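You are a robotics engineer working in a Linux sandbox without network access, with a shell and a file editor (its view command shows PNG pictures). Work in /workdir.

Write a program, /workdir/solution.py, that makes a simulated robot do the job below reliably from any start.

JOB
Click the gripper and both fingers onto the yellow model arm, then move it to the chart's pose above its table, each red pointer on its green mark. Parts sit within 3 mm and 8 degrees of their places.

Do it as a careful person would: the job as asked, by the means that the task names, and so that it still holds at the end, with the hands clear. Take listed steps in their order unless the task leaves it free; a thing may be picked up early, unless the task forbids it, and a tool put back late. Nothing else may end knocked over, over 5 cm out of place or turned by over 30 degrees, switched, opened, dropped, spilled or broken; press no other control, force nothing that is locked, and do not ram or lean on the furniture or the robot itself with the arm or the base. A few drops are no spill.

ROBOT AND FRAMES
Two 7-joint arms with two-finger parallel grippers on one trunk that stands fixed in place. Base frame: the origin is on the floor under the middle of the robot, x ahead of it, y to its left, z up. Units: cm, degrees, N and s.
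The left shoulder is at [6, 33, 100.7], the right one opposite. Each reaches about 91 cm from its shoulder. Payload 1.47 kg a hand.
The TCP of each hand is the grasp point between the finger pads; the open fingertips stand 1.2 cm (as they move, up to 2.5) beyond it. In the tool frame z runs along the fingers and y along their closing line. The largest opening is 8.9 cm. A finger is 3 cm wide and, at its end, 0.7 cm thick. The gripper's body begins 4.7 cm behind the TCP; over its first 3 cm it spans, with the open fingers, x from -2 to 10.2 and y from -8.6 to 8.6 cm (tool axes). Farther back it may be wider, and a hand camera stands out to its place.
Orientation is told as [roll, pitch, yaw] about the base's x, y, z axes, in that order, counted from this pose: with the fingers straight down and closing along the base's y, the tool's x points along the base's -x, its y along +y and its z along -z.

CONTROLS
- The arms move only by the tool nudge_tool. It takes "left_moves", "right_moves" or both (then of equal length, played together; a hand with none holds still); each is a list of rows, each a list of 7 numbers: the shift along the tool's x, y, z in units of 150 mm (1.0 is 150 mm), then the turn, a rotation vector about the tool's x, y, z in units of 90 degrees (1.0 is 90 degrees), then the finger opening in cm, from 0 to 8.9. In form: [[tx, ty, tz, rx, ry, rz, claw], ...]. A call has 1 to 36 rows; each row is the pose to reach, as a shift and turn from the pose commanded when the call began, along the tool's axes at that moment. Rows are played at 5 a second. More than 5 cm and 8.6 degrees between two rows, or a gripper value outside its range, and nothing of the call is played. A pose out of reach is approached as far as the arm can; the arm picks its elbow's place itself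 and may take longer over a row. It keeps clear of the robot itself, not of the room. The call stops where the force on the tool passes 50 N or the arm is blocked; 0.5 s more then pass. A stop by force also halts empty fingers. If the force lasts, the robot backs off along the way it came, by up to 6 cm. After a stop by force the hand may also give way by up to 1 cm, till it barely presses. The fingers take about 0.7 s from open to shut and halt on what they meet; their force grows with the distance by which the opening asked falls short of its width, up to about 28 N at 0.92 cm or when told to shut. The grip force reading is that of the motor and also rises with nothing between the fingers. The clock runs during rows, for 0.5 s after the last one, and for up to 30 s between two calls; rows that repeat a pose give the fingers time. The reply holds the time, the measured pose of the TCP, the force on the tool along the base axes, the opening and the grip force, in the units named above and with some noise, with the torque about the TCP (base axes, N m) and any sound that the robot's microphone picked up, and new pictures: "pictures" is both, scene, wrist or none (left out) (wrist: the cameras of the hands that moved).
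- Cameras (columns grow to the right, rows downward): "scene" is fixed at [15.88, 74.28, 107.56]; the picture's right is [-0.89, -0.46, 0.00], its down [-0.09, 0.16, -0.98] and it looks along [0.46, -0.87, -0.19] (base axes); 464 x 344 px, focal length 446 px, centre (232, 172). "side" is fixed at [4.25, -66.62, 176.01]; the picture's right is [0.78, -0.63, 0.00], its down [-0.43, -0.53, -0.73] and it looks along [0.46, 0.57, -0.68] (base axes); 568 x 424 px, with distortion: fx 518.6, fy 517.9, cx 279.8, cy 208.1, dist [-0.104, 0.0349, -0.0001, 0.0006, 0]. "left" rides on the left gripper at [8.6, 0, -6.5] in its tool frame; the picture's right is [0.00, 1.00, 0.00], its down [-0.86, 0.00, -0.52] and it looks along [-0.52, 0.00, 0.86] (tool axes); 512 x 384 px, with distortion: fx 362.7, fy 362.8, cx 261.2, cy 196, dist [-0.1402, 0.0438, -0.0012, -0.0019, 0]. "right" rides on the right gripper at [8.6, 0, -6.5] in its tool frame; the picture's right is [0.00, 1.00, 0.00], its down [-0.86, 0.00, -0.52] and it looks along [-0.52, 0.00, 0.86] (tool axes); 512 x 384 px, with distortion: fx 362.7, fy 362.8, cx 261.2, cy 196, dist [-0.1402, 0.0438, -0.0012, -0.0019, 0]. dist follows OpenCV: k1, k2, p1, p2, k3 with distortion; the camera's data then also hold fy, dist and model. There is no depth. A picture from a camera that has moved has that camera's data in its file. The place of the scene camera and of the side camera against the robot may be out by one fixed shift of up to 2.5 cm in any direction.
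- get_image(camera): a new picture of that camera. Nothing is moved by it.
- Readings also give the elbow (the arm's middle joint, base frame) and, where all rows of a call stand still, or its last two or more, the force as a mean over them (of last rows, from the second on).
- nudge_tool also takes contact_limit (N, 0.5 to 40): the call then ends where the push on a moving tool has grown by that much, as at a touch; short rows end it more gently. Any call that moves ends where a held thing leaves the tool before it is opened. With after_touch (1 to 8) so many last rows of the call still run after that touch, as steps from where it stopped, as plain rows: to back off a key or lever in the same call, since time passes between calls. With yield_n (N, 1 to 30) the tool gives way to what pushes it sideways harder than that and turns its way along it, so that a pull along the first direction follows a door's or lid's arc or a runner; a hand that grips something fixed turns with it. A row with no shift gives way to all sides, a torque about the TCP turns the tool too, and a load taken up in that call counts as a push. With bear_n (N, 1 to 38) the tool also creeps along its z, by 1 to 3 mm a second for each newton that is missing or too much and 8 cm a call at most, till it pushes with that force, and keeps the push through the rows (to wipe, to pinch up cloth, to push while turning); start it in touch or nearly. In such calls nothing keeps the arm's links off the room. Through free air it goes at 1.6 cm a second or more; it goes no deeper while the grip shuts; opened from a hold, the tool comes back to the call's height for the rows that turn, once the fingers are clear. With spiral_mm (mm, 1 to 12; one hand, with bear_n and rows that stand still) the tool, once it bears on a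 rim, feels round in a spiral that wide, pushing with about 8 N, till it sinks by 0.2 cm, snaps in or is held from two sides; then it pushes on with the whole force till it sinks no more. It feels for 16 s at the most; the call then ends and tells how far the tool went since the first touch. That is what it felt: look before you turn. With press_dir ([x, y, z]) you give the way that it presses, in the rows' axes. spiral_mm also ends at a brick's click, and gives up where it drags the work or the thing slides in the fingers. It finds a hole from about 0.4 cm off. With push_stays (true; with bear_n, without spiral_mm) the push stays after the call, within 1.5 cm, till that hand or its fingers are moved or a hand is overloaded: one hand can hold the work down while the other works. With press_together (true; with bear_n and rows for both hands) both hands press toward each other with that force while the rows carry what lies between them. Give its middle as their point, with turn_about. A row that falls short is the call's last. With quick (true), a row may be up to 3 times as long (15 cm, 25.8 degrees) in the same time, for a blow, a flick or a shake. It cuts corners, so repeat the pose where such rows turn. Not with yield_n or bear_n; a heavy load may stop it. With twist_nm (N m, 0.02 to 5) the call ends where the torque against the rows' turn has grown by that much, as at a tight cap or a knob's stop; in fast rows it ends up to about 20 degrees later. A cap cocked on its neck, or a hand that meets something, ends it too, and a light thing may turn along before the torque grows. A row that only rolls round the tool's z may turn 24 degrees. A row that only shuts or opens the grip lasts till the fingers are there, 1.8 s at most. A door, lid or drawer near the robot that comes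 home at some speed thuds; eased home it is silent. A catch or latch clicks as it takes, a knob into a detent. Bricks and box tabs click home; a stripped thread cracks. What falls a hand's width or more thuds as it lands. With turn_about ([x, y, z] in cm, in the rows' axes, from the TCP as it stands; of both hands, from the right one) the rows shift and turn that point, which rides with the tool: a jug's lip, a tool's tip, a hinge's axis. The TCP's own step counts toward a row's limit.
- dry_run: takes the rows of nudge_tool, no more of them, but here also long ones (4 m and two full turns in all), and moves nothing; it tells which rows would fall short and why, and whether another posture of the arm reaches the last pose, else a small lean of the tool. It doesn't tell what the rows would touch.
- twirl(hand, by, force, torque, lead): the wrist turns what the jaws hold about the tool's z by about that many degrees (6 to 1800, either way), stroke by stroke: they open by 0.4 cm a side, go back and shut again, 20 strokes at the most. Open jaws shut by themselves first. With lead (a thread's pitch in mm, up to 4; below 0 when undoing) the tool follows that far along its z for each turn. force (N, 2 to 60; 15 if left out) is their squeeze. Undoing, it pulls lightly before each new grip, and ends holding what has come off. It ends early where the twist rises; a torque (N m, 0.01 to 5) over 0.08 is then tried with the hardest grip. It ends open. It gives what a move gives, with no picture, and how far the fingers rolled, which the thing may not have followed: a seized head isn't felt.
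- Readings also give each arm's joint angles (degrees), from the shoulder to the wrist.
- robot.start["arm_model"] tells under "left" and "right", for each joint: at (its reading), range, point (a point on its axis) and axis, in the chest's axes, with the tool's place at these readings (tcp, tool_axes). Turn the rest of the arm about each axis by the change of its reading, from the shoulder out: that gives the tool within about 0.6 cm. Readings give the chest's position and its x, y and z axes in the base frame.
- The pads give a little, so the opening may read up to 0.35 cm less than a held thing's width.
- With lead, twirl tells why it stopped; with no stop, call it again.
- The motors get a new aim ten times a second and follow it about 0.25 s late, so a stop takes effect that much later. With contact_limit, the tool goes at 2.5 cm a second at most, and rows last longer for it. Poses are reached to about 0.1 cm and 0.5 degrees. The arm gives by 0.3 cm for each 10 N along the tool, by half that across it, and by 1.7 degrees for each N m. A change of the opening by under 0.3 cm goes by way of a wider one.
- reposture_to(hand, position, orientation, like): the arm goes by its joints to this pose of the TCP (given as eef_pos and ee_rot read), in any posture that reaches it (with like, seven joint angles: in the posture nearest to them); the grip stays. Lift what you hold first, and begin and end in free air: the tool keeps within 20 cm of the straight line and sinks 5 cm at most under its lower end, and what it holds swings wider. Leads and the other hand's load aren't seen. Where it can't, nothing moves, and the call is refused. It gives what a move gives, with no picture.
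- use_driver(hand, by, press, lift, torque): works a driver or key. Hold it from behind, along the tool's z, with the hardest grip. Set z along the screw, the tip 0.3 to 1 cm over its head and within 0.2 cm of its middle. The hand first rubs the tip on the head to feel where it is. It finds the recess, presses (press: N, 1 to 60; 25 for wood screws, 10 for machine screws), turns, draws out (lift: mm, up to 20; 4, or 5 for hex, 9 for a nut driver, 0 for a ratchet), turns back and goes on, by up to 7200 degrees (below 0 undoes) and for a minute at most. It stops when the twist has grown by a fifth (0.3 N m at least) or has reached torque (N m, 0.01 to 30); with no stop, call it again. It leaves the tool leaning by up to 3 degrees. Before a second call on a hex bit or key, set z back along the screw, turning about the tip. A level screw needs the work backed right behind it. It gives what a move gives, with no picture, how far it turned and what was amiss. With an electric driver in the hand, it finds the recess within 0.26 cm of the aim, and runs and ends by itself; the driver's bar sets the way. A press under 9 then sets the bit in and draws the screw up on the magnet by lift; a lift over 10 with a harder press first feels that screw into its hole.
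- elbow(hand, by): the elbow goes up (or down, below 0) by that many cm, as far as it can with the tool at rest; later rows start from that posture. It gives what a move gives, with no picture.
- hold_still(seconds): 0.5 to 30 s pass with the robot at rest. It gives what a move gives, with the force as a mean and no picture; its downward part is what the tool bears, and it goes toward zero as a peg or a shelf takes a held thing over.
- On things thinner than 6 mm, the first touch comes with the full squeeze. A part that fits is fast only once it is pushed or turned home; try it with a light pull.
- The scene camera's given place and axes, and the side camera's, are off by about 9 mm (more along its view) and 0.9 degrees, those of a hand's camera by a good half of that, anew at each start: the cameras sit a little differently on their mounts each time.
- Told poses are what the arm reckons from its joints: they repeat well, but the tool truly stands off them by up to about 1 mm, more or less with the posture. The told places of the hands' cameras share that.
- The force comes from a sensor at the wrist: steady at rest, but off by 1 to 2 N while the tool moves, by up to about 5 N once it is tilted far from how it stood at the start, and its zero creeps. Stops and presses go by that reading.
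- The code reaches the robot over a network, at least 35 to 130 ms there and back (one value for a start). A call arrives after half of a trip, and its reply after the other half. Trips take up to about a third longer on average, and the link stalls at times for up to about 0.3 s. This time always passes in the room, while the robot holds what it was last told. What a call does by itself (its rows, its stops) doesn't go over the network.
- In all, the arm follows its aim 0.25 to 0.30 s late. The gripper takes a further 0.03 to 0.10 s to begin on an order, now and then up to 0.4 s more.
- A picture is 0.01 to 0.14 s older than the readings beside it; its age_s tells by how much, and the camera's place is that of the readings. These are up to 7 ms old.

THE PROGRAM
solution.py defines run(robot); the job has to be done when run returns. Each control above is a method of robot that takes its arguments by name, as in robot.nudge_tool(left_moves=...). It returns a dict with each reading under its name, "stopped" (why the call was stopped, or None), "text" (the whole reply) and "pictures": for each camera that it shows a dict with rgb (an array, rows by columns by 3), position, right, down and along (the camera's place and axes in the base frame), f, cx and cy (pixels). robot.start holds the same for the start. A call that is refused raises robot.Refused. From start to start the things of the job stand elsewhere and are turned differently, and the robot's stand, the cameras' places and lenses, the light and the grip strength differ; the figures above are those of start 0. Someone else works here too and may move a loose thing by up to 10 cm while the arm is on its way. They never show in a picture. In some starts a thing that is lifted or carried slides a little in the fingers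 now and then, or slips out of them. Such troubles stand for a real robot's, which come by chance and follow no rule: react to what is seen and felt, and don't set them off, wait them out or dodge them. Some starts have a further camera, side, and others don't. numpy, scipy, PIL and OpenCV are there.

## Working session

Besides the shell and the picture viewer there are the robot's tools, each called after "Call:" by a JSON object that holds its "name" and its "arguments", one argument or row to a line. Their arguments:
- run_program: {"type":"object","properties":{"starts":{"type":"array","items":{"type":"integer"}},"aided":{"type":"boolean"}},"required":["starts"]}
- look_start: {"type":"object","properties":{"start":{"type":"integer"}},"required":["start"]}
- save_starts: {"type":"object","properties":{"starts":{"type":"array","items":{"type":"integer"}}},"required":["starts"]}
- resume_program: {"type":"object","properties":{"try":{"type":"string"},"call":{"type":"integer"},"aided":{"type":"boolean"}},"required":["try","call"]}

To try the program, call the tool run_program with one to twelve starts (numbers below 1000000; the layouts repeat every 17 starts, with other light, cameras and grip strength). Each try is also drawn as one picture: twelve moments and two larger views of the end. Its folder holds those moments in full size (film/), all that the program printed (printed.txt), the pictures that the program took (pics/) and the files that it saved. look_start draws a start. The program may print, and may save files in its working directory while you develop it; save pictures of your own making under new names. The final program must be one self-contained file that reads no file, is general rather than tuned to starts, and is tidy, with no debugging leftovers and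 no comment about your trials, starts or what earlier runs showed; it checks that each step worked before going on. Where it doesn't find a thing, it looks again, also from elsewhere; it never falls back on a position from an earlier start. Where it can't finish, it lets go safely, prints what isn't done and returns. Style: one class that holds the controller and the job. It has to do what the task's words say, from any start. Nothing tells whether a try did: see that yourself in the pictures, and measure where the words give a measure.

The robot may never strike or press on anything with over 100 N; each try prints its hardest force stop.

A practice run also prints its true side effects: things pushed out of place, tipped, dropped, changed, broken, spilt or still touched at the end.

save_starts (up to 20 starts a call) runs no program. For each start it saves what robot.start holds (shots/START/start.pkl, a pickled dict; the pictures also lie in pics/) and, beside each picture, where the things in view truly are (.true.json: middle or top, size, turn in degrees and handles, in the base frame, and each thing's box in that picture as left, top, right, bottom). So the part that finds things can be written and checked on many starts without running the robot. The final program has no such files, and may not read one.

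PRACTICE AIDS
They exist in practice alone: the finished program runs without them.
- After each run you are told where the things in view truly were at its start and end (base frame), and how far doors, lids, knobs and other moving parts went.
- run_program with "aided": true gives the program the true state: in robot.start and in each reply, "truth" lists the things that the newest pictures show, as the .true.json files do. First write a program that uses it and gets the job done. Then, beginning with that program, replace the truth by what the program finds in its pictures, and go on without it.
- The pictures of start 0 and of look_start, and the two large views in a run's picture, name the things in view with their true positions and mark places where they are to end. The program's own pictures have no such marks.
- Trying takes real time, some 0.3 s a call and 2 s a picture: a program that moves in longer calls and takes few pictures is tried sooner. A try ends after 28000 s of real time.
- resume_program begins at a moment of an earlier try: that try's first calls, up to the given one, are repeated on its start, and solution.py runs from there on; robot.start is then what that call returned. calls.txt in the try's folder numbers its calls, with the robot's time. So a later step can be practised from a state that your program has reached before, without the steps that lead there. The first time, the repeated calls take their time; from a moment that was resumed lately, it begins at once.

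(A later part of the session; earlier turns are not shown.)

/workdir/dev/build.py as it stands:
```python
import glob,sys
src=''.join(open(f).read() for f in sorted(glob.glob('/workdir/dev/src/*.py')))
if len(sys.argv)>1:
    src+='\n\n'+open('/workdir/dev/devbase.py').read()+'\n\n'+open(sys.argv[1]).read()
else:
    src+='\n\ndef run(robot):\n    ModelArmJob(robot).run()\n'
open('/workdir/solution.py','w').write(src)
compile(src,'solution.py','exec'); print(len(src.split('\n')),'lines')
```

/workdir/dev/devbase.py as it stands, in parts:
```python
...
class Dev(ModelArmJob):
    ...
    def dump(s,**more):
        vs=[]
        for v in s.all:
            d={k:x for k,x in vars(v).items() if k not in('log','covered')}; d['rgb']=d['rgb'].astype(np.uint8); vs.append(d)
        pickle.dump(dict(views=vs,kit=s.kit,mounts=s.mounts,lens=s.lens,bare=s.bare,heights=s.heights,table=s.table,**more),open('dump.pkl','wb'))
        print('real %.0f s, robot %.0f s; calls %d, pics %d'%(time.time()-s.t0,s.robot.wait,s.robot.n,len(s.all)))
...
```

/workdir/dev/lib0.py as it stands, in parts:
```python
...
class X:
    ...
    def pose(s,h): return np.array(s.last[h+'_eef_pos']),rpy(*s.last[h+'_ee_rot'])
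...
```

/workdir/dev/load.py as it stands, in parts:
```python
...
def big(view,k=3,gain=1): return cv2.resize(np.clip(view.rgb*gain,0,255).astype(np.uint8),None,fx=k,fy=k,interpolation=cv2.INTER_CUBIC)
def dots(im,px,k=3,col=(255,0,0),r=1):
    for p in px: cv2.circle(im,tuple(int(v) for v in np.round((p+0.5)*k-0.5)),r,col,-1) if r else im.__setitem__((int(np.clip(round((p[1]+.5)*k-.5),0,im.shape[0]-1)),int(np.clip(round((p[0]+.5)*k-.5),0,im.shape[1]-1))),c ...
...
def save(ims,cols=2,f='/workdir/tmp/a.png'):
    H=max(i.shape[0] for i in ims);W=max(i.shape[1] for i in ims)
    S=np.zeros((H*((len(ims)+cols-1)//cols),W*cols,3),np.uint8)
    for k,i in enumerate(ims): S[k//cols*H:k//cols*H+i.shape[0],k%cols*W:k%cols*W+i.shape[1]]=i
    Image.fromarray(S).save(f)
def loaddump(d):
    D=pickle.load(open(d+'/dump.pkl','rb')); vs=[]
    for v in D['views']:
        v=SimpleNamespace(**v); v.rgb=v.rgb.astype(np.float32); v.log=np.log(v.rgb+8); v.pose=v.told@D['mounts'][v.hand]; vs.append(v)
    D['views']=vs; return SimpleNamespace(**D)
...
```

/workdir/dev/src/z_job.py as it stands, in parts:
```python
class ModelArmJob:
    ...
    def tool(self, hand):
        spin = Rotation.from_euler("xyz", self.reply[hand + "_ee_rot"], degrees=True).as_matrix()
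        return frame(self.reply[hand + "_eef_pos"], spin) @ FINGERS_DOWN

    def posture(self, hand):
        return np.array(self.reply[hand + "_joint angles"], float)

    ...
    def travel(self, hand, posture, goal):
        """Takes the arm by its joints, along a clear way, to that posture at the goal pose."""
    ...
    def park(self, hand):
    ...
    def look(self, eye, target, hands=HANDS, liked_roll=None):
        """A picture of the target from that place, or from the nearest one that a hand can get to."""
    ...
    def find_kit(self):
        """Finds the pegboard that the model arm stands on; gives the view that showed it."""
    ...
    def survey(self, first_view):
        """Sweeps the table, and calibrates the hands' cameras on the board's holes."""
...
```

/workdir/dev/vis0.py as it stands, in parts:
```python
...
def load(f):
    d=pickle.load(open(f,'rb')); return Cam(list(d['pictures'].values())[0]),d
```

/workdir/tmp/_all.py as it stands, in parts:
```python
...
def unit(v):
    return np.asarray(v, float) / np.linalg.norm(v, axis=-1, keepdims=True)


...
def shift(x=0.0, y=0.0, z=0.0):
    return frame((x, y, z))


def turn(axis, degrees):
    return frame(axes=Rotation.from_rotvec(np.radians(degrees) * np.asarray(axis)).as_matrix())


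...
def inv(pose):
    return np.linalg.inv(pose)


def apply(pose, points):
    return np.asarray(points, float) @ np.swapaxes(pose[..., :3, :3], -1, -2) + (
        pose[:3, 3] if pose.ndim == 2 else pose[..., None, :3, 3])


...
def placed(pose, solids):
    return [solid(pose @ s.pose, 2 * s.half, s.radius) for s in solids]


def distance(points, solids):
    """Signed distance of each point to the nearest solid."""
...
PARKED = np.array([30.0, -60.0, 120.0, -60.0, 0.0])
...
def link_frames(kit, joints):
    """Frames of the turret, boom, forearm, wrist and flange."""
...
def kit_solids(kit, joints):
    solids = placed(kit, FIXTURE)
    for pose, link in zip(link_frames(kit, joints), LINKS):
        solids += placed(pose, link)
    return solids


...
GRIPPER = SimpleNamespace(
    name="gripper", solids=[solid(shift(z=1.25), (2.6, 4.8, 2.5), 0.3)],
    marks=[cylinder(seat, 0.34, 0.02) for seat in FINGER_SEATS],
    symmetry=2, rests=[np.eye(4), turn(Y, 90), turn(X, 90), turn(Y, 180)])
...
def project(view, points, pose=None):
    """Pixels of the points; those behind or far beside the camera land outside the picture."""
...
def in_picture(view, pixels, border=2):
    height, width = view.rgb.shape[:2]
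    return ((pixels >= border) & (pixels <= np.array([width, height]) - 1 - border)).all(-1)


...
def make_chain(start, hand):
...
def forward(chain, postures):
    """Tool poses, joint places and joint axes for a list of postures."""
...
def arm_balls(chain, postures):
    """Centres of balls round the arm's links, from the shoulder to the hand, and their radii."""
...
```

```bash
cd /workdir/runs/016_start12; ls film | head -20; sed -n 84,92p calls.txt | cut -c1-300; cat > /workdir/dev/t1.py <<'E'
from load import *
D=loaddump('/workdir/runs/016_start12')
st=pickle.load(open('/workdir/shots/12/start.pkl','rb'))
ch=make_chain(st,'right')
print(ch.points,ch.axes,ch.at,ch.low,ch.high)
for k in (17,18):
    v=D.views[k]; print(v.q, v.tool[:3,3], v.tool[:3,:3])
    b,r=arm_balls(ch,v.q[None]); S=kit_solids(D.kit,PARKED)+placed(link_frames(D.kit,PARKED)[4],GRIPPER.solids)
    print(b[0]); print(distance(b[0],S)-r)
E
cd /workdir/dev; python3 t1.py
```

```text
00_0s.png
01_47s.png
02_124s.png
03_197s.png
04_305s.png
05_580s.png
06_715s.png
07_982s.png
08_1212s.png
09_1494s.png
10_2042s.png
11_2263s.png
84 118.1 s nudge_tool
85 118.2 s get_image
86 121.4 s nudge_tool
87 122.3 s nudge_tool
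88 122.4 s get_image
89 124.5 s nudge_tool
90 125.9 s nudge_tool
91 128.1 s nudge_tool
92 129.9 s reposture_to
[[  6.03 -33.   100.69]
 [  6.03 -33.   100.69]
 [  1.5  -51.29 123.13]
 [  5.55 -49.15 125.69]
 [ 33.15 -29.9  135.7 ]
 [ 33.15 -29.9  135.7 ]
 [ 38.96 -24.96 126.01]] [[ 0.    0.    1.  ]
 [-0.97  0.24  0.  ]
 [-0.15 -0.62  0.77]
 [-0.62  0.67  0.42]
 [ 0.76  0.65  0.09]
 [-0.65  0.76 -0.  ]
 [ 0.   -0.   -1.  ]] [  76.05  -40.02  -40.62  116.97  -24.94   94.94 -139.58] [-175. -116. -175.   -3. -175.  -95. -175.] [175. 118. 175. 181. 175. 178. 175.]
[ 54.2  54.6 -34.2  58.3  28.6  74.5 -35.6] [60.84  7.66 86.82] [[ 0.5   0.87 -0.  ]
 [ 0.87 -0.5   0.  ]
 [-0.   -0.   -1.  ]]
[[  6.03 -33.   100.69]
 [ 10.92 -26.22 106.63]
 [ 15.81 -19.43 112.57]
 [ 23.86 -13.31 114.13]
 [ 29.48  -6.7  119.01]
 [ 35.62  -3.91 117.13]
 [ 41.75  -1.12 115.24]
 [ 47.89   1.67 113.36]
 [ 54.03   4.46 111.47]
 [ 60.95   7.6  111.46]
 [ 60.93   7.61 105.76]
 [ 60.91   7.62  98.78]
 [ 60.89   7.64  92.28]
 [ 60.87   7.65  86.78]
 [ 65.15  14.99  95.28]]
[38.74 36.96 35.12 25.97 23.32 17.74 12.31  8.28  5.43  9.89  7.43  2.86 -0.89  2.27 12.15]
[ 54.5  58.  -32.4  62.2  29.3  67.2 -35.4] [60.93  7.65 80.81] [[ 0.52  0.86  0.  ]
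 [ 0.86 -0.52 -0.  ]
 [ 0.    0.   -1.  ]]
[[  6.03 -33.   100.69]
 [ 11.08 -25.92 106.13]
 [ 16.13 -18.83 111.56]
 [ 24.11 -12.48 112.46]
 [ 30.24  -5.64 116.27]
 [ 36.16  -3.05 113.56]
 [ 42.08  -0.47 110.86]
 [ 47.99   2.12 108.16]
 [ 53.91   4.7  105.46]
 [ 60.87   7.76 105.46]
 [ 60.89   7.75  99.76]
 [ 60.91   7.72  92.78]
 [ 60.92   7.7   86.28]
 [ 60.94   7.69  80.78]
 [ 65.28  15.    89.28]]
[38.74 36.46 34.35 24.92 21.06 15.11  9.15  4.51  1.55  6.93  4.95  1.17 -0.57  3.77 11.62]
```

View /workdir/runs/016_start12/film/02_124s.png

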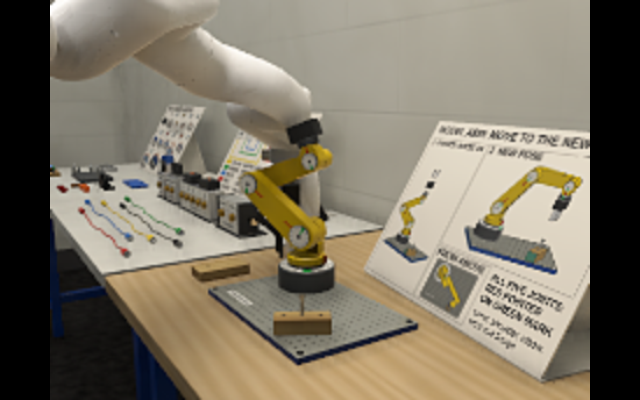

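```bash
cd /workdir; ls runs/013_start6 runs/013_start6/pics | head -30; ls dev; ls runs | head -30
```

```text
runs/013_start6:
calls.txt
dump.pkl
film
film.png
pics
printed.txt
solution.py

runs/013_start6/pics:
000_left.json
000_left.png
000_right.json
000_right.png
000_scene.json
000_scene.png
000_side.json
000_side.png
009_left.json
009_left.png
011_left.json
011_left.png
041_left.json
041_left.png
046_left.json
046_left.png
050_left.json
050_left.png
build.py
crop.py
devbase.py
e1.py
e2.py
e3.py
e4.py
e5.py
e6.py
e7.py
e8.py
e9.py
lib0.py
load.py
sheet.py
src
t1.py
t_ik.py
vis0.py
002_start1
003_start16
004_start6
005_start6
006_start6
007_start6
008_start8
009_start16
010_start0
010_start1
010_start10
010_start11
010_start2
010_start3
010_start4
010_start5
010_start6
010_start7
010_start8
010_start9
011_start12
011_start13
011_start14
011_start15
012_start6
013_start6
014_start6
015_start0
015_start1
015_start11
```

```bash
cd /workdir/dev; cat > e10.py <<'E'
def run(robot):
    j=Dev(robot)
    try:
        j.survey(j.find_kit())
        j.park('left'); j.park('right')
        ch=j.chains['right']; out=[]
        def go(q):
            q=np.array(q,float); T=forward(ch,q[None])[0][0]
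            j.kit,k=None,j.kit; h=j.heights; j.heights=0*h
            ok=j.travel('right',q,T); j.kit=k; j.heights=h
            return ok
        for q in ([20,-20,0,90,0,60,0],[20,-20,0,90,90,60,0],[20,-20,0,90,170,60,0],[20,-20,0,90,-90,60,0],[20,-20,0,90,-45,0,0],[20,-20,0,90,45,110,0],[20,-20,60,70,-40,90,0],[20,-20,-50,70,40,90,0]):
            ok=go(q); P=forward(ch,np.array([q],float))[1][0]
            print(ok,j.posture('right'),P[3],P[4])
            tgt=P[4]*0.6+P[3]*0.4
            for eye in ([[30,32,132]] if q[4] else [[30,32,132],[62,24,135],[25,15,158]]):
                v=j.look(np.array(eye,float),tgt,['left'],None)
                if v: v[0].qr=j.posture('right')
                else: print('no view')
    finally: j.dump(chains=j.chains)
E
python3 build.py e10.py
```

```text
1714 lines
```

Call:
{"name": "run_program", "arguments": {
  "starts": [6],
  "aided": true
}}

```text
start 6: the program ran to its end; ended at 160 s after 114 calls; force stops 0; side effects: none; picture: runs/017_start6/film.png
truly, at the start (base frame, cm): model gripper middle [35.5, 2.7, 75.2], turned -94.0 degrees; model finger middle [38.0, 9.2, 75.9], turned -27.0 degrees; model finger middle [56.0, -2.5, 76.9], turned 153.0 degrees; model arm flange middle [55.5, 4.7, 98.5], turned to 0.0 degrees (shut -30.0, open 150.0); model arm wrist middle [55.5, 4.7, 96.2], turned to -60.0 degrees (shut -90.0, open 120.0); model forearm middle [54.1, 10.6, 92.2], turned to 120.0 degrees (shut 0.0, open 120.0); model arm boom middle [53.1, 8.9, 86.3], turned to -60.0 degrees (shut -60.0, open 60.0); model arm turret middle [56.8, 5.4, 81.9], turned to 30.0 degrees (shut -120.0, open 120.0); parts block middle [47.7, 20.0, 74.9], turned -90.0 degrees; red hose plug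 middle [36.4, 40.3, 74.7], turned -7.0 degrees
truly, at the end (base frame, cm): model gripper middle [35.5, 2.7, 75.2], turned -94.0 degrees; model finger middle [38.0, 9.2, 75.9], turned -27.0 degrees; model finger middle [56.0, -2.5, 76.9], turned 153.0 degrees
truly, parts that move: model arm flange turns from -30 (shut) to 150 (open) degrees: 0 at the start, 0 to 0 on the way, 0 at the end; model arm wrist turns from -90 (shut) to 120 (open) degrees: -60 at the start, -60 to -60 on the way, -60 at the end; model forearm turns from 0 (shut) to 120 (open) degrees: 120 at the start, 120 to 120 on the way, 120 at the end; model arm boom turns from -60 (shut) to 60 (open) degrees: -60 at the start, -60 to -60 on the way, -60 at the end; model arm turret turns from -120 (shut) to 120 (open) degrees: 30 at the start, 30 to 30 on the way, 30 at the end
True [ 18.8 -20.    0.8  90.1   0.5  59.9  -0.4] [  1.24 -34.75 130.03] [ 28.98 -24.64 149.02]
True [ 21.  -20.1  -0.6  90.1  89.8  59.6  -0.3] [  1.24 -34.75 130.03] [ 28.98 -24.64 149.02]
True [ 20.3 -20.   -0.3  90.  169.6  60.    0.3] [  1.24 -34.75 130.03] [ 28.98 -24.64 149.02]
True [ 18.6 -19.9   1.   89.9 -89.7  59.7   0.1] [  1.24 -34.75 130.03] [ 28.98 -24.64 149.02]
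True [ 18.  -20.1   1.5  90.3 -43.4  -0.3  -0.8] [  1.24 -34.75 130.03] [ 28.98 -24.64 149.02]
True [ 22.3 -20.   -1.5  90.   44.3 109.6   0.3] [  1.24 -34.75 130.03] [ 28.98 -24.64 149.02]
False [ 26.2 -41.2  13.3  94.2 -35.8 102.1 -66.9] [ -2.64 -31.32 129.13] [ -4.47  -4.76 152.03]
True [ 19.8 -19.9 -50.   70.1  40.3  90.   -0.1] [  0.96 -39.13 129.39] [ 19.36 -56.51 153.73]
real 109 s, robot 104 s; calls 114, pics 20
```

```bash
cd /workdir/dev; cat ../runs/017_start6/log.txt; cat > t1.py <<'E'
from load import *
D=loaddump('/workdir/runs/017_start6')
ch=D.chains['right']; ims=[]
for v in D.views:
    if not hasattr(v,'qr'): continue
    im=big(v,1); b,r=arm_balls(ch,v.qr[None])
    for p,rr in zip(b[0],r):
        d=apply(inv(v.pose),p)
        if d[2]<5: continue
        a=unit(p-v.pose[:3,3]); u=unit(np.cross(a,Z)); w=np.cross(a,u); t=np.linspace(0,6.283,60)[:,None]
        px=project(v,p+rr*(u*np.cos(t)+w*np.sin(t))); dots(im,px[in_picture(v,px)],1,(255,0,0),0)
    ims.append(im)
save(ims,3)
E
python3 t1.py
```

```text
survey [2-38 v9 cpu 3] (array([56.43,  5.18, 74.93]), 10)
   [46 reposture_to] REFUSED it found no way there; nothing moved
   [66 reposture_to] REFUSED it found no way there; nothing moved
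   [103 reposture_to] REFUSED it found no way there; nothing moved
```

View /workdir/tmp/a.png

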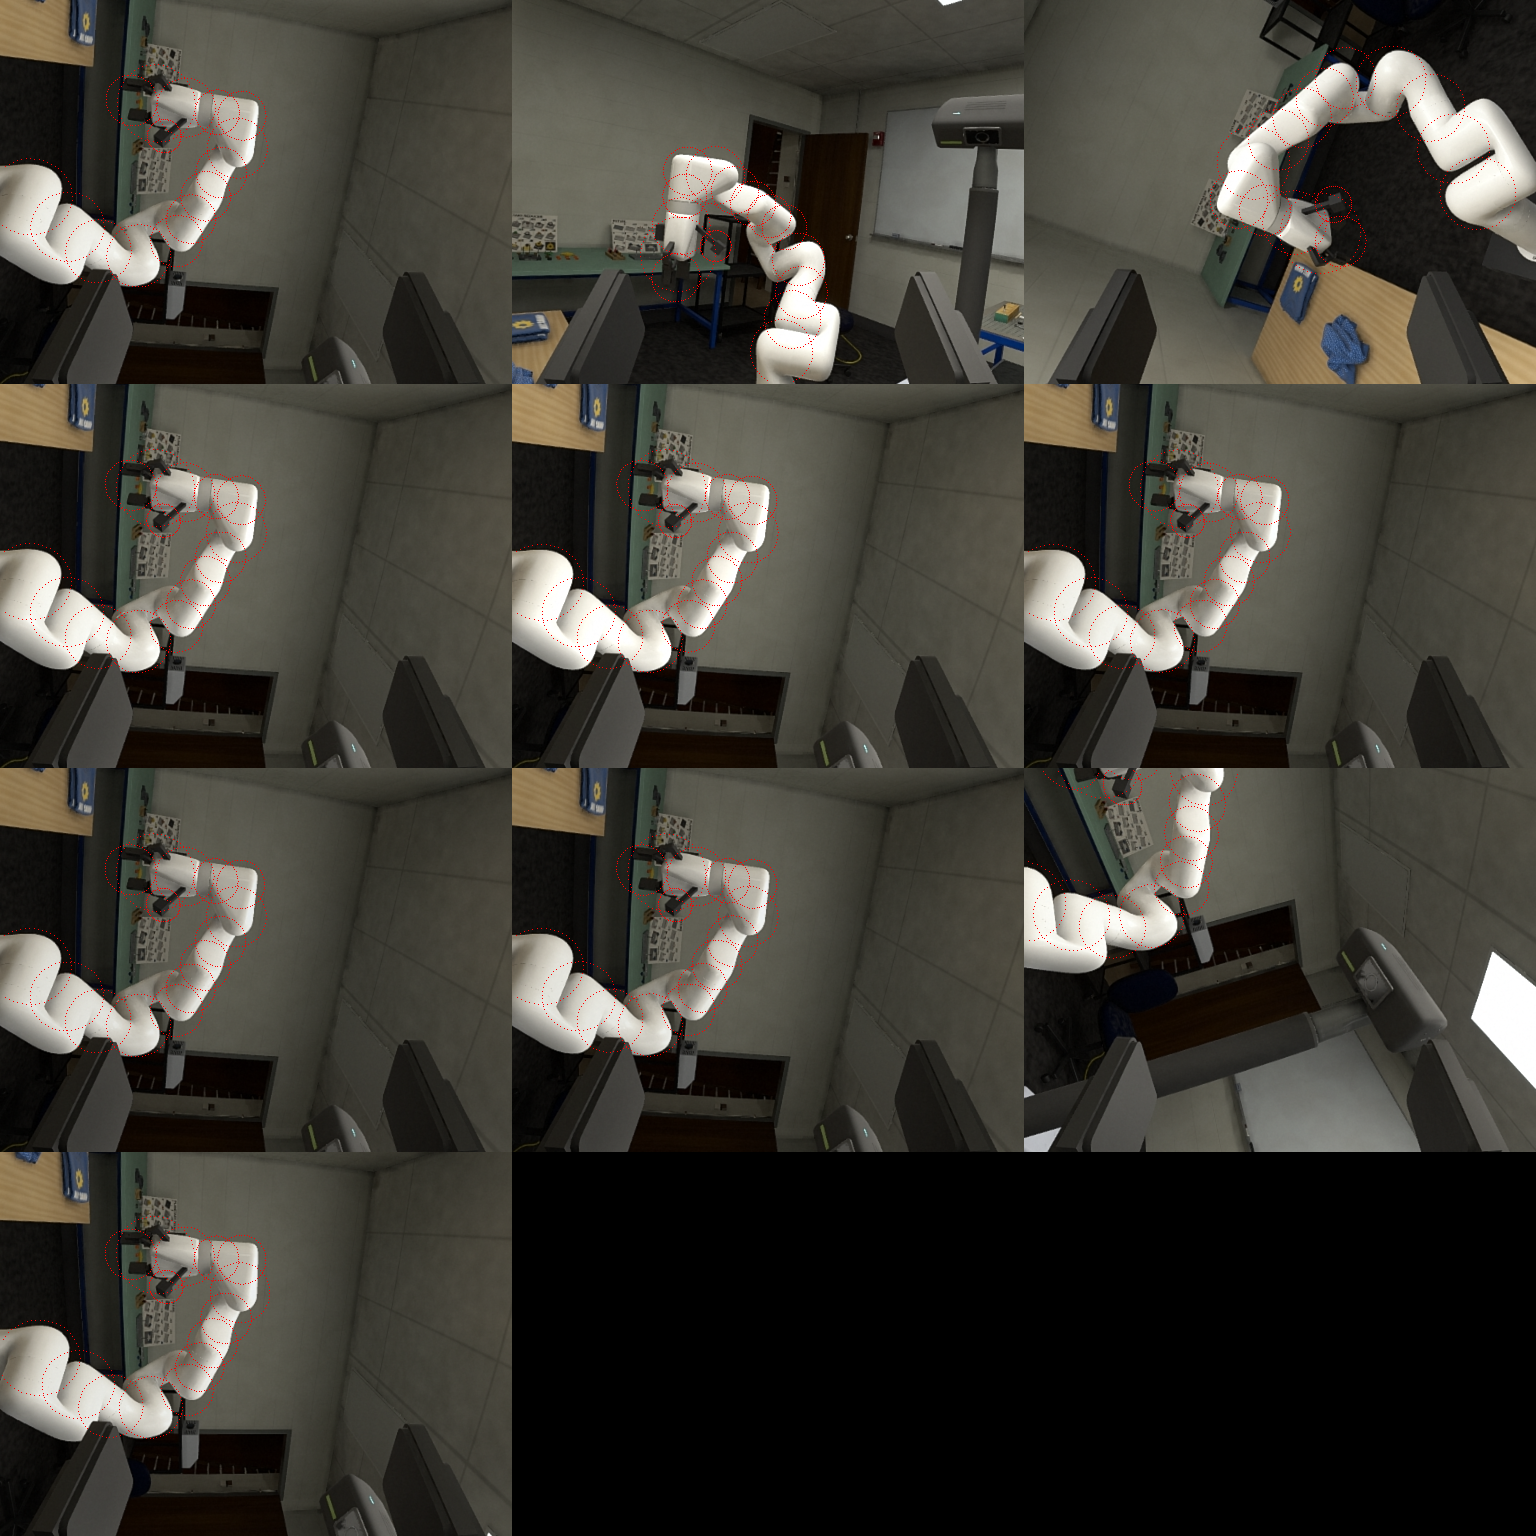

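```bash
cd /workdir/dev; cat > e10.py <<'E'
def run(robot):
    j=Dev(robot)
    try:
        j.survey(j.find_kit())
        j.park('left'); j.park('right')
        j.park=lambda h:None
        ch=j.chains['right']; out=[]
        def go(q):
            q=np.array(q,float); T=forward(ch,q[None])[0][0]
            j.kit,k=None,j.kit; h=j.heights; j.heights=0*h
            ok=j.travel('right',q,T); j.kit=k; j.heights=h
            return ok
        def shot(eye,tgt):
            v=j.look(np.array(eye,float),np.array(tgt,float),['left'],None)
            if v: v[0].qr=j.posture('right')
            else: print('no view')
        for q in ([10,10,0,90,0,60,0],[10,10,0,90,90,60,0],[10,10,0,90,170,60,0],[10,10,0,90,-90,60,0],[10,10,0,90,-45,0,0],[10,10,0,90,45,110,0],[0,10,70,90,-40,90,0],[30,10,-60,90,40,90,0]):
            ok=go(q); P=forward(ch,np.array([q],float))[1][0]
            print(ok,j.posture('right'),P[3],P[4])
            tgt=P[4]*0.7+P[3]*0.3
            for eye in ([[34,22,134]] if q[4] else [[34,22,134],[62,14,135],[30,8,160]]): shot(eye,tgt)
        go([10,10,0,90,0,60,0])
        shot([55,10,135],[0,0,135]); shot([40,45,140],[0,0,135]); shot([5,60,150],[0,0,140]); shot([45,10,110],[0,0,100])
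    finally: j.dump(chains=j.chains)
E
python3 build.py e10.py
```

```text
1718 lines
```

Call:
{"name": "run_program", "arguments": {
  "starts": [6],
  "aided": true
}}

```text
start 6: the program ran to its end; ended at 147 s after 125 calls; force stops 0; side effects: none; picture: runs/018_start6/film.png
truly, at the start (base frame, cm): model gripper middle [35.5, 2.7, 75.2], turned -94.0 degrees; model finger middle [38.0, 9.2, 75.9], turned -27.0 degrees; model finger middle [56.0, -2.5, 76.9], turned 153.0 degrees; model arm flange middle [55.5, 4.7, 98.5], turned to 0.0 degrees (shut -30.0, open 150.0); model arm wrist middle [55.5, 4.7, 96.2], turned to -60.0 degrees (shut -90.0, open 120.0); model forearm middle [54.1, 10.6, 92.2], turned to 120.0 degrees (shut 0.0, open 120.0); model arm boom middle [53.1, 8.9, 86.3], turned to -60.0 degrees (shut -60.0, open 60.0); model arm turret middle [56.8, 5.4, 81.9], turned to 30.0 degrees (shut -120.0, open 120.0); parts block middle [47.7, 20.0, 74.9], turned -90.0 degrees; red hose plug middle [36.4, 40.3, 74.7], turned -7.0 degrees
truly, at the end (base frame, cm): model gripper middle [35.5, 2.7, 75.2], turned -94.0 degrees; model finger middle [38.0, 9.2, 75.9], turned -27.0 degrees; model finger middle [56.0, -2.5, 76.9], turned 153.0 degrees; model arm flange middle [55.5, 4.7, 98.5], turned to 0.0 degrees (shut -30.0, open 150.0); model forearm middle [54.1, 10.6, 92.2], turned to 120.0 degrees (shut 0.0, open 120.0); model arm wrist middle [55.5, 4.7, 96.2], turned to -60.0 degrees (shut -90.0, open 120.0); model arm boom middle [53.1, 8.9, 86.3], turned to -60.0 degrees (shut -60.0, open 60.0); model arm chart middle [75.8, -20.8, 87.3], turned -104.0 degrees; model arm turret middle [56.8,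 5.4, 81.9], turned to 30.0 degrees (shut -120.0, open 120.0); parts block middle [47.7, 20.0, 74.9], turned -90.0 degrees; red hose plug middle [36.4, 40.3, 74.7], turned -7.0 degrees; black hose plug middle [47.2, 41.3, 74.7], turned -7.0 degrees
truly, parts that move: model arm flange turns from -30 (shut) to 150 (open) degrees: 0 at the start, 0 to 0 on the way, 0 at the end; model arm wrist turns from -90 (shut) to 120 (open) degrees: -60 at the start, -60 to -60 on the way, -60 at the end; model forearm turns from 0 (shut) to 120 (open) degrees: 120 at the start, 120 to 120 on the way, 120 at the end; model arm boom turns from -60 (shut) to 60 (open) degrees: -60 at the start, -60 to -60 on the way, -60 at the end; model arm turret turns from -120 (shut) to 120 (open) degrees: 30 at the start, 30 to 30 on the way, 30 at the end
True [ 9.7 10.2  0.3 89.7 -0.1 60.3  0.2] [ 16.12 -31.22 128.64] [ 50.65 -25.12 130.33]
True [ 6.2  9.9  4.4 90.1 89.3 59.3  0. ] [ 16.12 -31.22 128.64] [ 50.65 -25.12 130.33]
True [  8.   10.    2.1  89.9 169.6  59.8  -0.3] [ 16.12 -31.22 128.64] [ 50.65 -25.12 130.33]
True [ 11.1  10.   -1.2  89.9 -89.7  59.8  -0.1] [ 16.12 -31.22 128.64] [ 50.65 -25.12 130.33]
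True [ 10.2  10.   -0.3  90.  -45.7  -0.1   0.8] [ 16.12 -31.22 128.64] [ 50.65 -25.12 130.33]
True [  9.8  10.    0.2  90.   45.  110.    0. ] [ 16.12 -31.22 128.64] [ 50.65 -25.12 130.33]
True [  0.8   9.5  68.7  90.  -39.4  89.7  -0.5] [ 12.86 -28.07 129.24] [ 25.73   4.12 134.84]
True [ 32.1  10.9 -62.8  89.8  40.9  90.7  -0.6] [ 14.94 -33.11 129.1 ] [ 45.54 -49.68 133.76]
real 98 s, robot 93 s; calls 125, pics 24
```

```bash
cd /workdir/dev; cat ../runs/018_start6/log.txt; sed -i 's/017_start6/018_start6/; s/save(ims,3)/save(ims,4)/' t1.py; python3 t1.py
```

```text
survey [2-38 v9 cpu 3] (array([56.42,  5.19, 74.92]), 10)
   [100 reposture_to] REFUSED it found no way there; nothing moved
   [102 reposture_to] REFUSED it found no way there; nothing moved
   [103 reposture_to] REFUSED it found no way there; nothing moved
   [108 reposture_to] REFUSED it found no way there; nothing moved
   [109 reposture_to] REFUSED it found no way there; nothing moved
   [110 reposture_to] REFUSED it found no way there; nothing moved
   [111 reposture_to] REFUSED it found no way there; nothing moved
   [116 reposture_to] REFUSED it found no way there; nothing moved
   [117 reposture_to] REFUSED it found no way there; nothing moved
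   [118 reposture_to] REFUSED it found no way there; nothing moved
```

View /workdir/tmp/a.png

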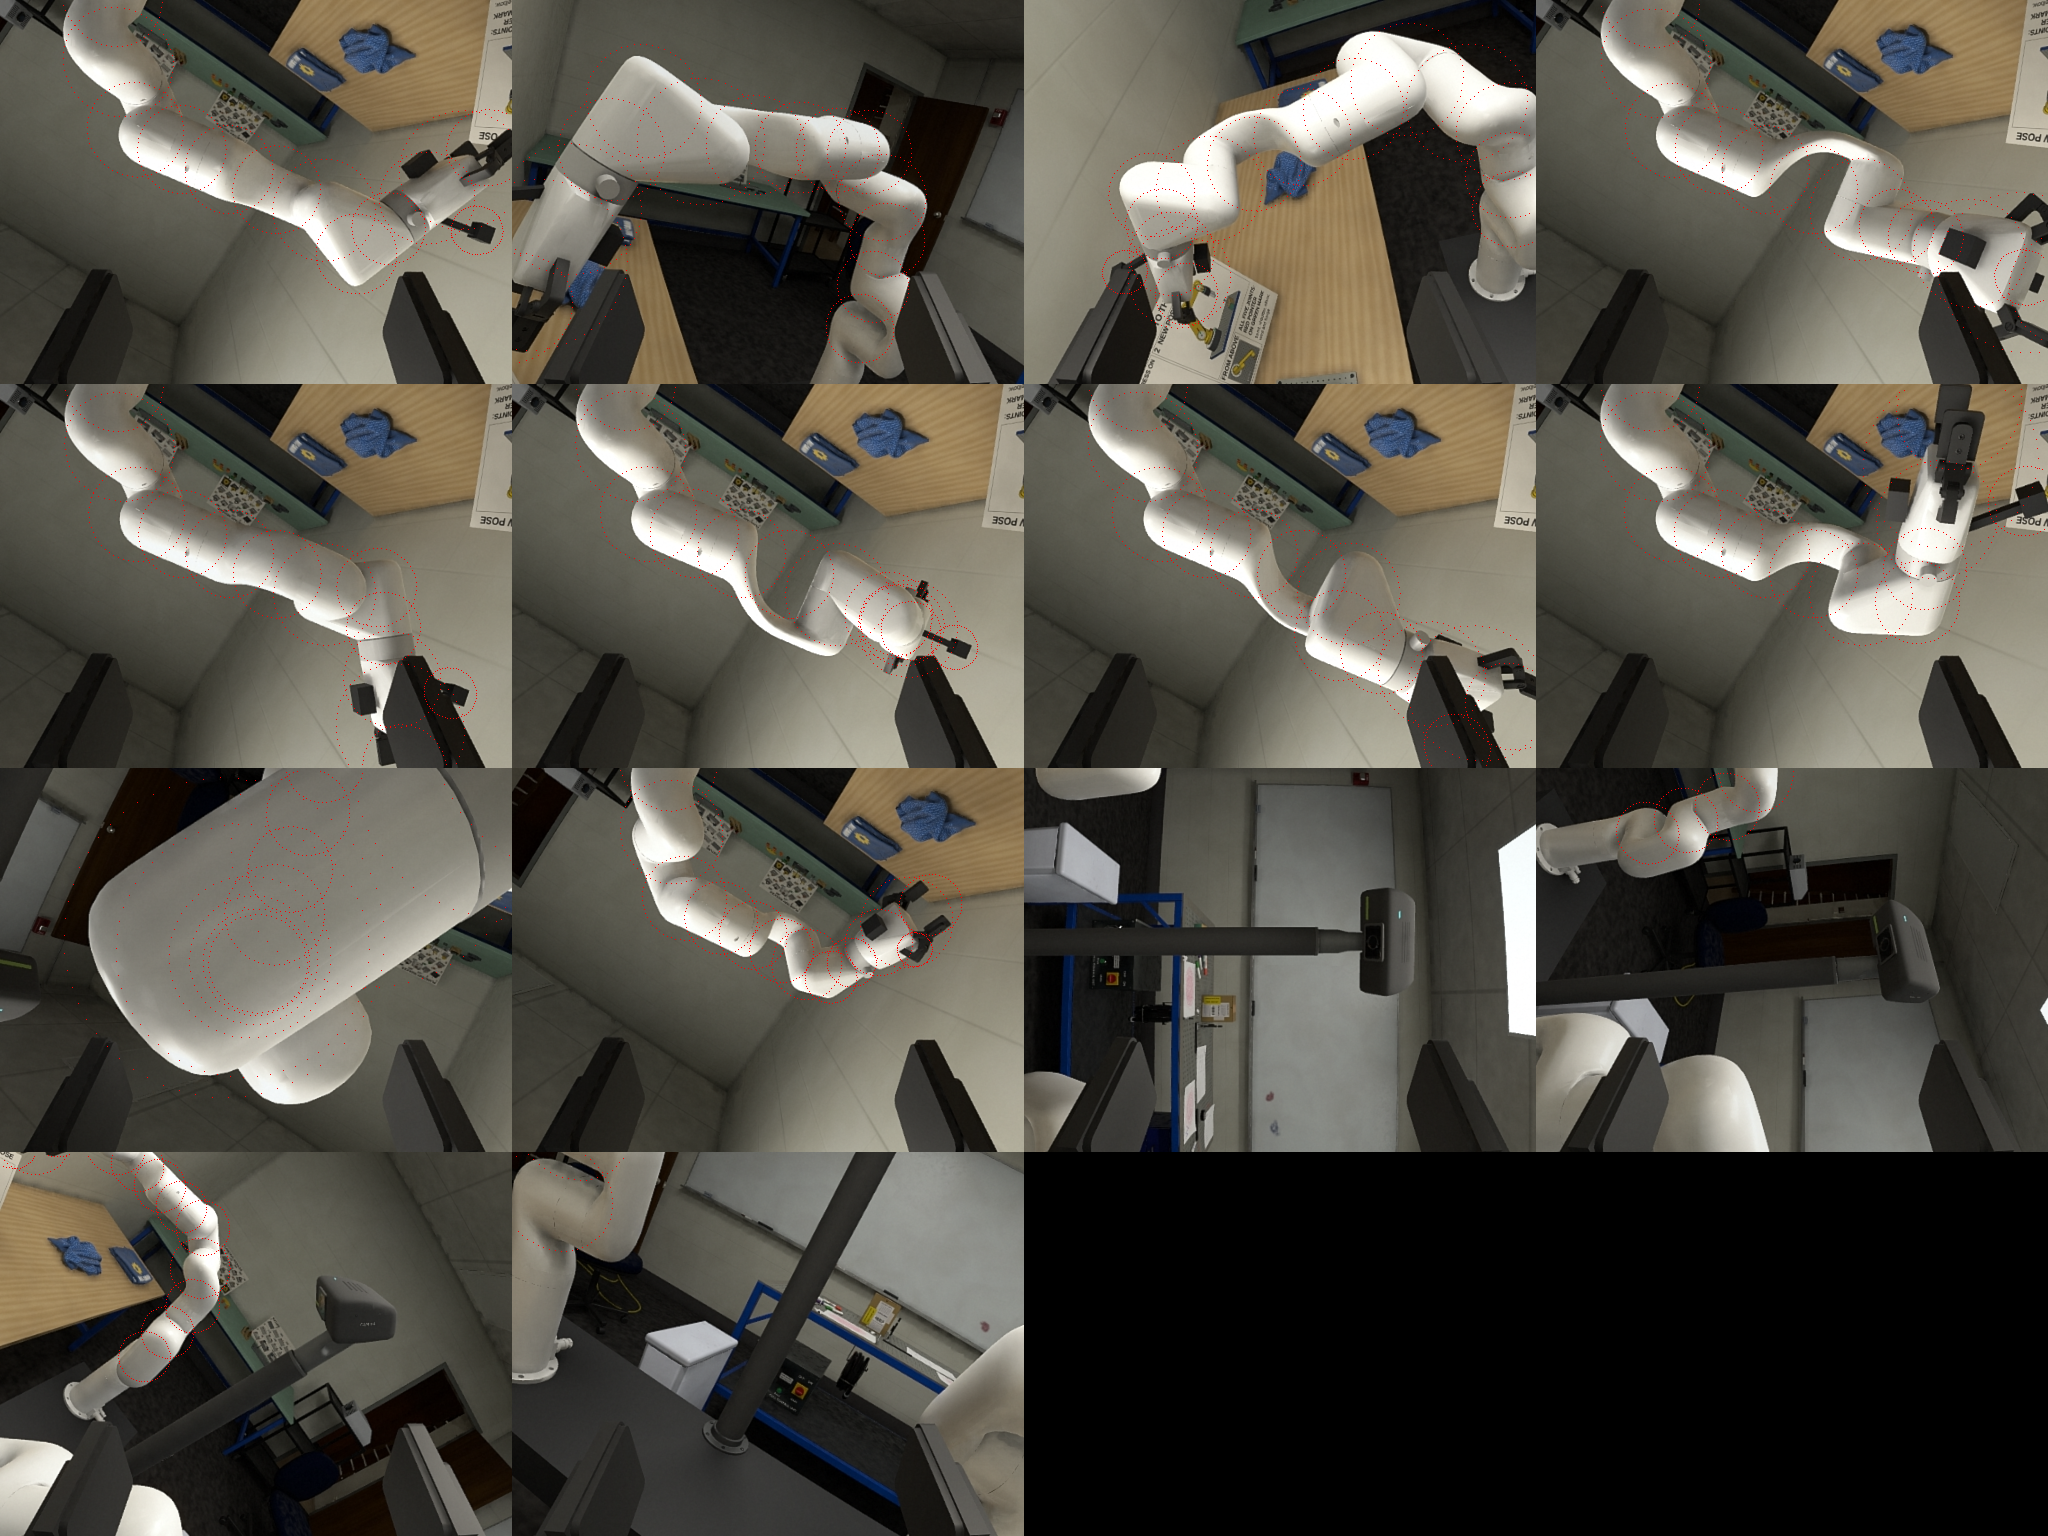

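```bash
cd /workdir/dev; cat > t2.py <<'E'
from load import *
D=loaddump('/workdir/runs/018_start6')
ch=D.chains['right']
def links(chain,q):
    T=np.eye(4); out=[]
    for a,ax,p in zip(q-chain.at,chain.axes,chain.points):
        T=T@shift(*p)@turn(ax,a)@shift(*-p); out.append(T)
    return out
Z0=links(ch,np.zeros(7))
print(forward(ch,np.zeros((1,7)))[1][0]-ch.points[0], forward(ch,np.zeros((1,7)))[2][0], forward(ch,np.zeros((1,7)))[0][0])
B=np.array(eval(open('balls.txt').read()),float)
ims=[]
V=[v for v in D.views if hasattr(v,'qr')]
for k in eval(sys.argv[1]):
    v=V[k]; K=2
    im=big(v,K); L=links(ch,v.qr)
    for l,x,y,z,rr in B:
        l=int(l); p=apply(L[l-1]@inv(Z0[l-1]),ch.points[0]+[x,y,z])
        d=apply(inv(v.pose),p)
        if d[2]<5: continue
        a=unit(p-v.pose[:3,3]); u=unit(np.cross(a,Z)); w=np.cross(a,u); t=np.linspace(0,6.283,200)[:,None]
        px=project(v,p+rr*(u*np.cos(t)+w*np.sin(t))); dots(im,px[in_picture(v,px)],K,[(255,0,0),(0,160,0),(0,0,255)][l%3],1)
    ims.append(cv2.resize(im,None,fx=0.66,fy=0.66,interpolation=cv2.INTER_AREA))
save(ims,3)
E
cat > balls.txt <<'E'
[(1,0,0,0,7.5),(2,0,8,0,7),(2,0,6,10,6),(2,0,0,17,6),(3,0,0,24,6),(3,5.25,0,29.3,6),(4,5.25,-8,29.3,5.5),(4,10,-6,22,5),
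 (4,13,0,17,5.2),(5,13,0,11,5),(5,13,-5,4,4.5),(5,13,-7.5,-1,4),(5,13,-6.5,-5,4.8),(6,13,0,-4.95,5.2),(6,20.6,0,-4,5.6),(6,20.6,0,-10,5),(7,20.6,0,-16,5)]
E
python3 t2.py "[0,1,2,3,5,7]"
```

```text
[[  0.     0.     0.  ]
 [  0.     0.     0.  ]
 [ -0.    -0.    29.3 ]
 [  5.25   0.    29.3 ]
 [ -2.5    0.    63.54]
 [ -2.5    0.    63.54]
 [-10.09  -0.01  73.24]] [[ 0.  0.  1.]
 [-0.  1.  0.]
 [-0.  0.  1.]
 [-0.  1.  0.]
 [ 0. -0.  1.]
 [-0.  1.  0.]
 [-0. -0.  1.]] [[ -1.     0.    -0.    -4.08]
 [ -0.    -1.    -0.   -33.02]
 [ -0.    -0.     1.   188.92]
 [  0.     0.     0.     1.  ]]
```

View /workdir/tmp/a.png

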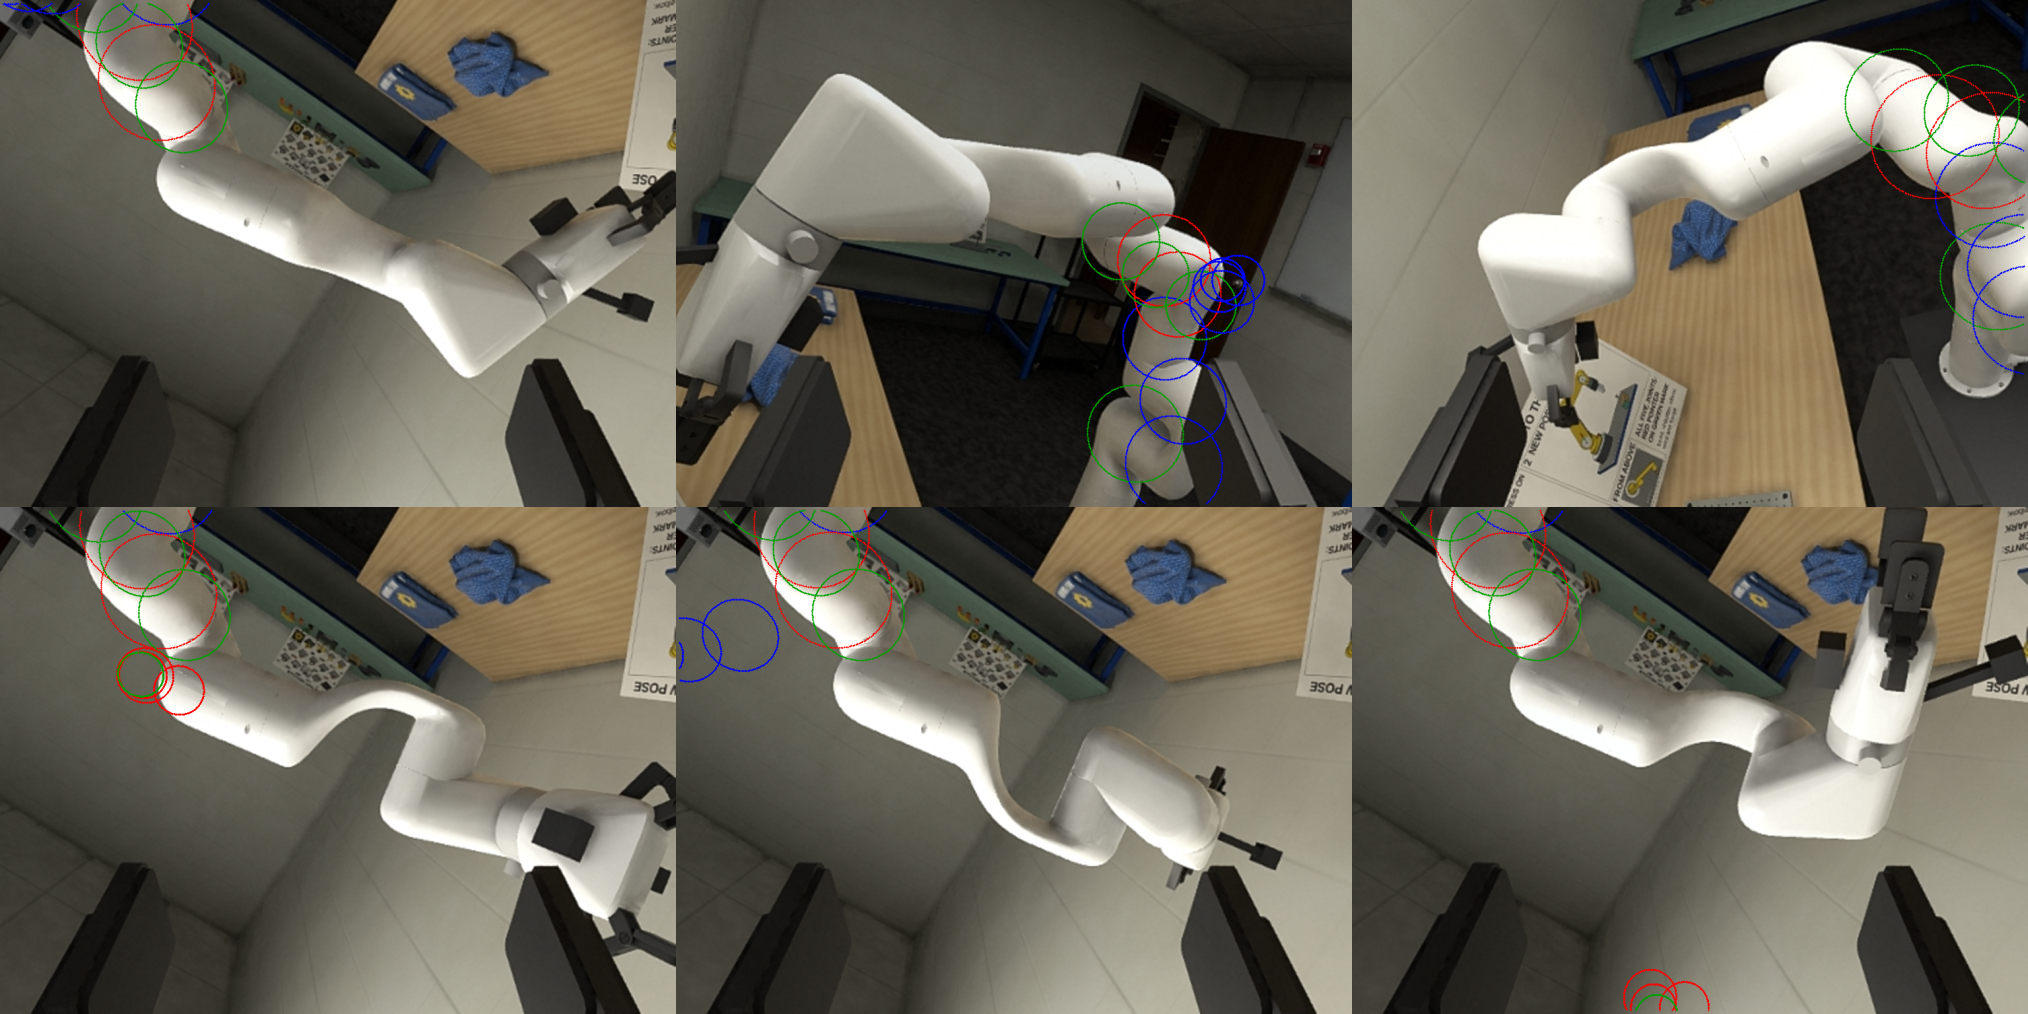

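```bash
cd /workdir/dev; cat > balls.txt <<'E'
[(1,0,0,0,7.5),(2,0,-7,0,7),(2,0,-6,9,6),(2,0,0,16,6),(3,1,2,23,6),(3,5.25,4,29.3,6),(4,5.25,-3,29.3,5.5),(4,1,-5,34,4.5),
 (4,-2.5,0,39,5.2),(5,-2.5,0,45,5.2),(5,-2.5,0,50,5.2),(5,-2.5,-4.5,55,4.8),(5,-2.5,-7,59.5,4.5),(5,-2.5,-7,63.5,4.8),(6,-2.5,0,63.54,5.2),(6,-10.1,0,61,5.6),(6,-9,0,68,5.6),(7,-10.1,0,74,5)]
E
python3 t2.py "[0,1,2,3,5,7]" >/dev/null
```

```text
(no output)
```

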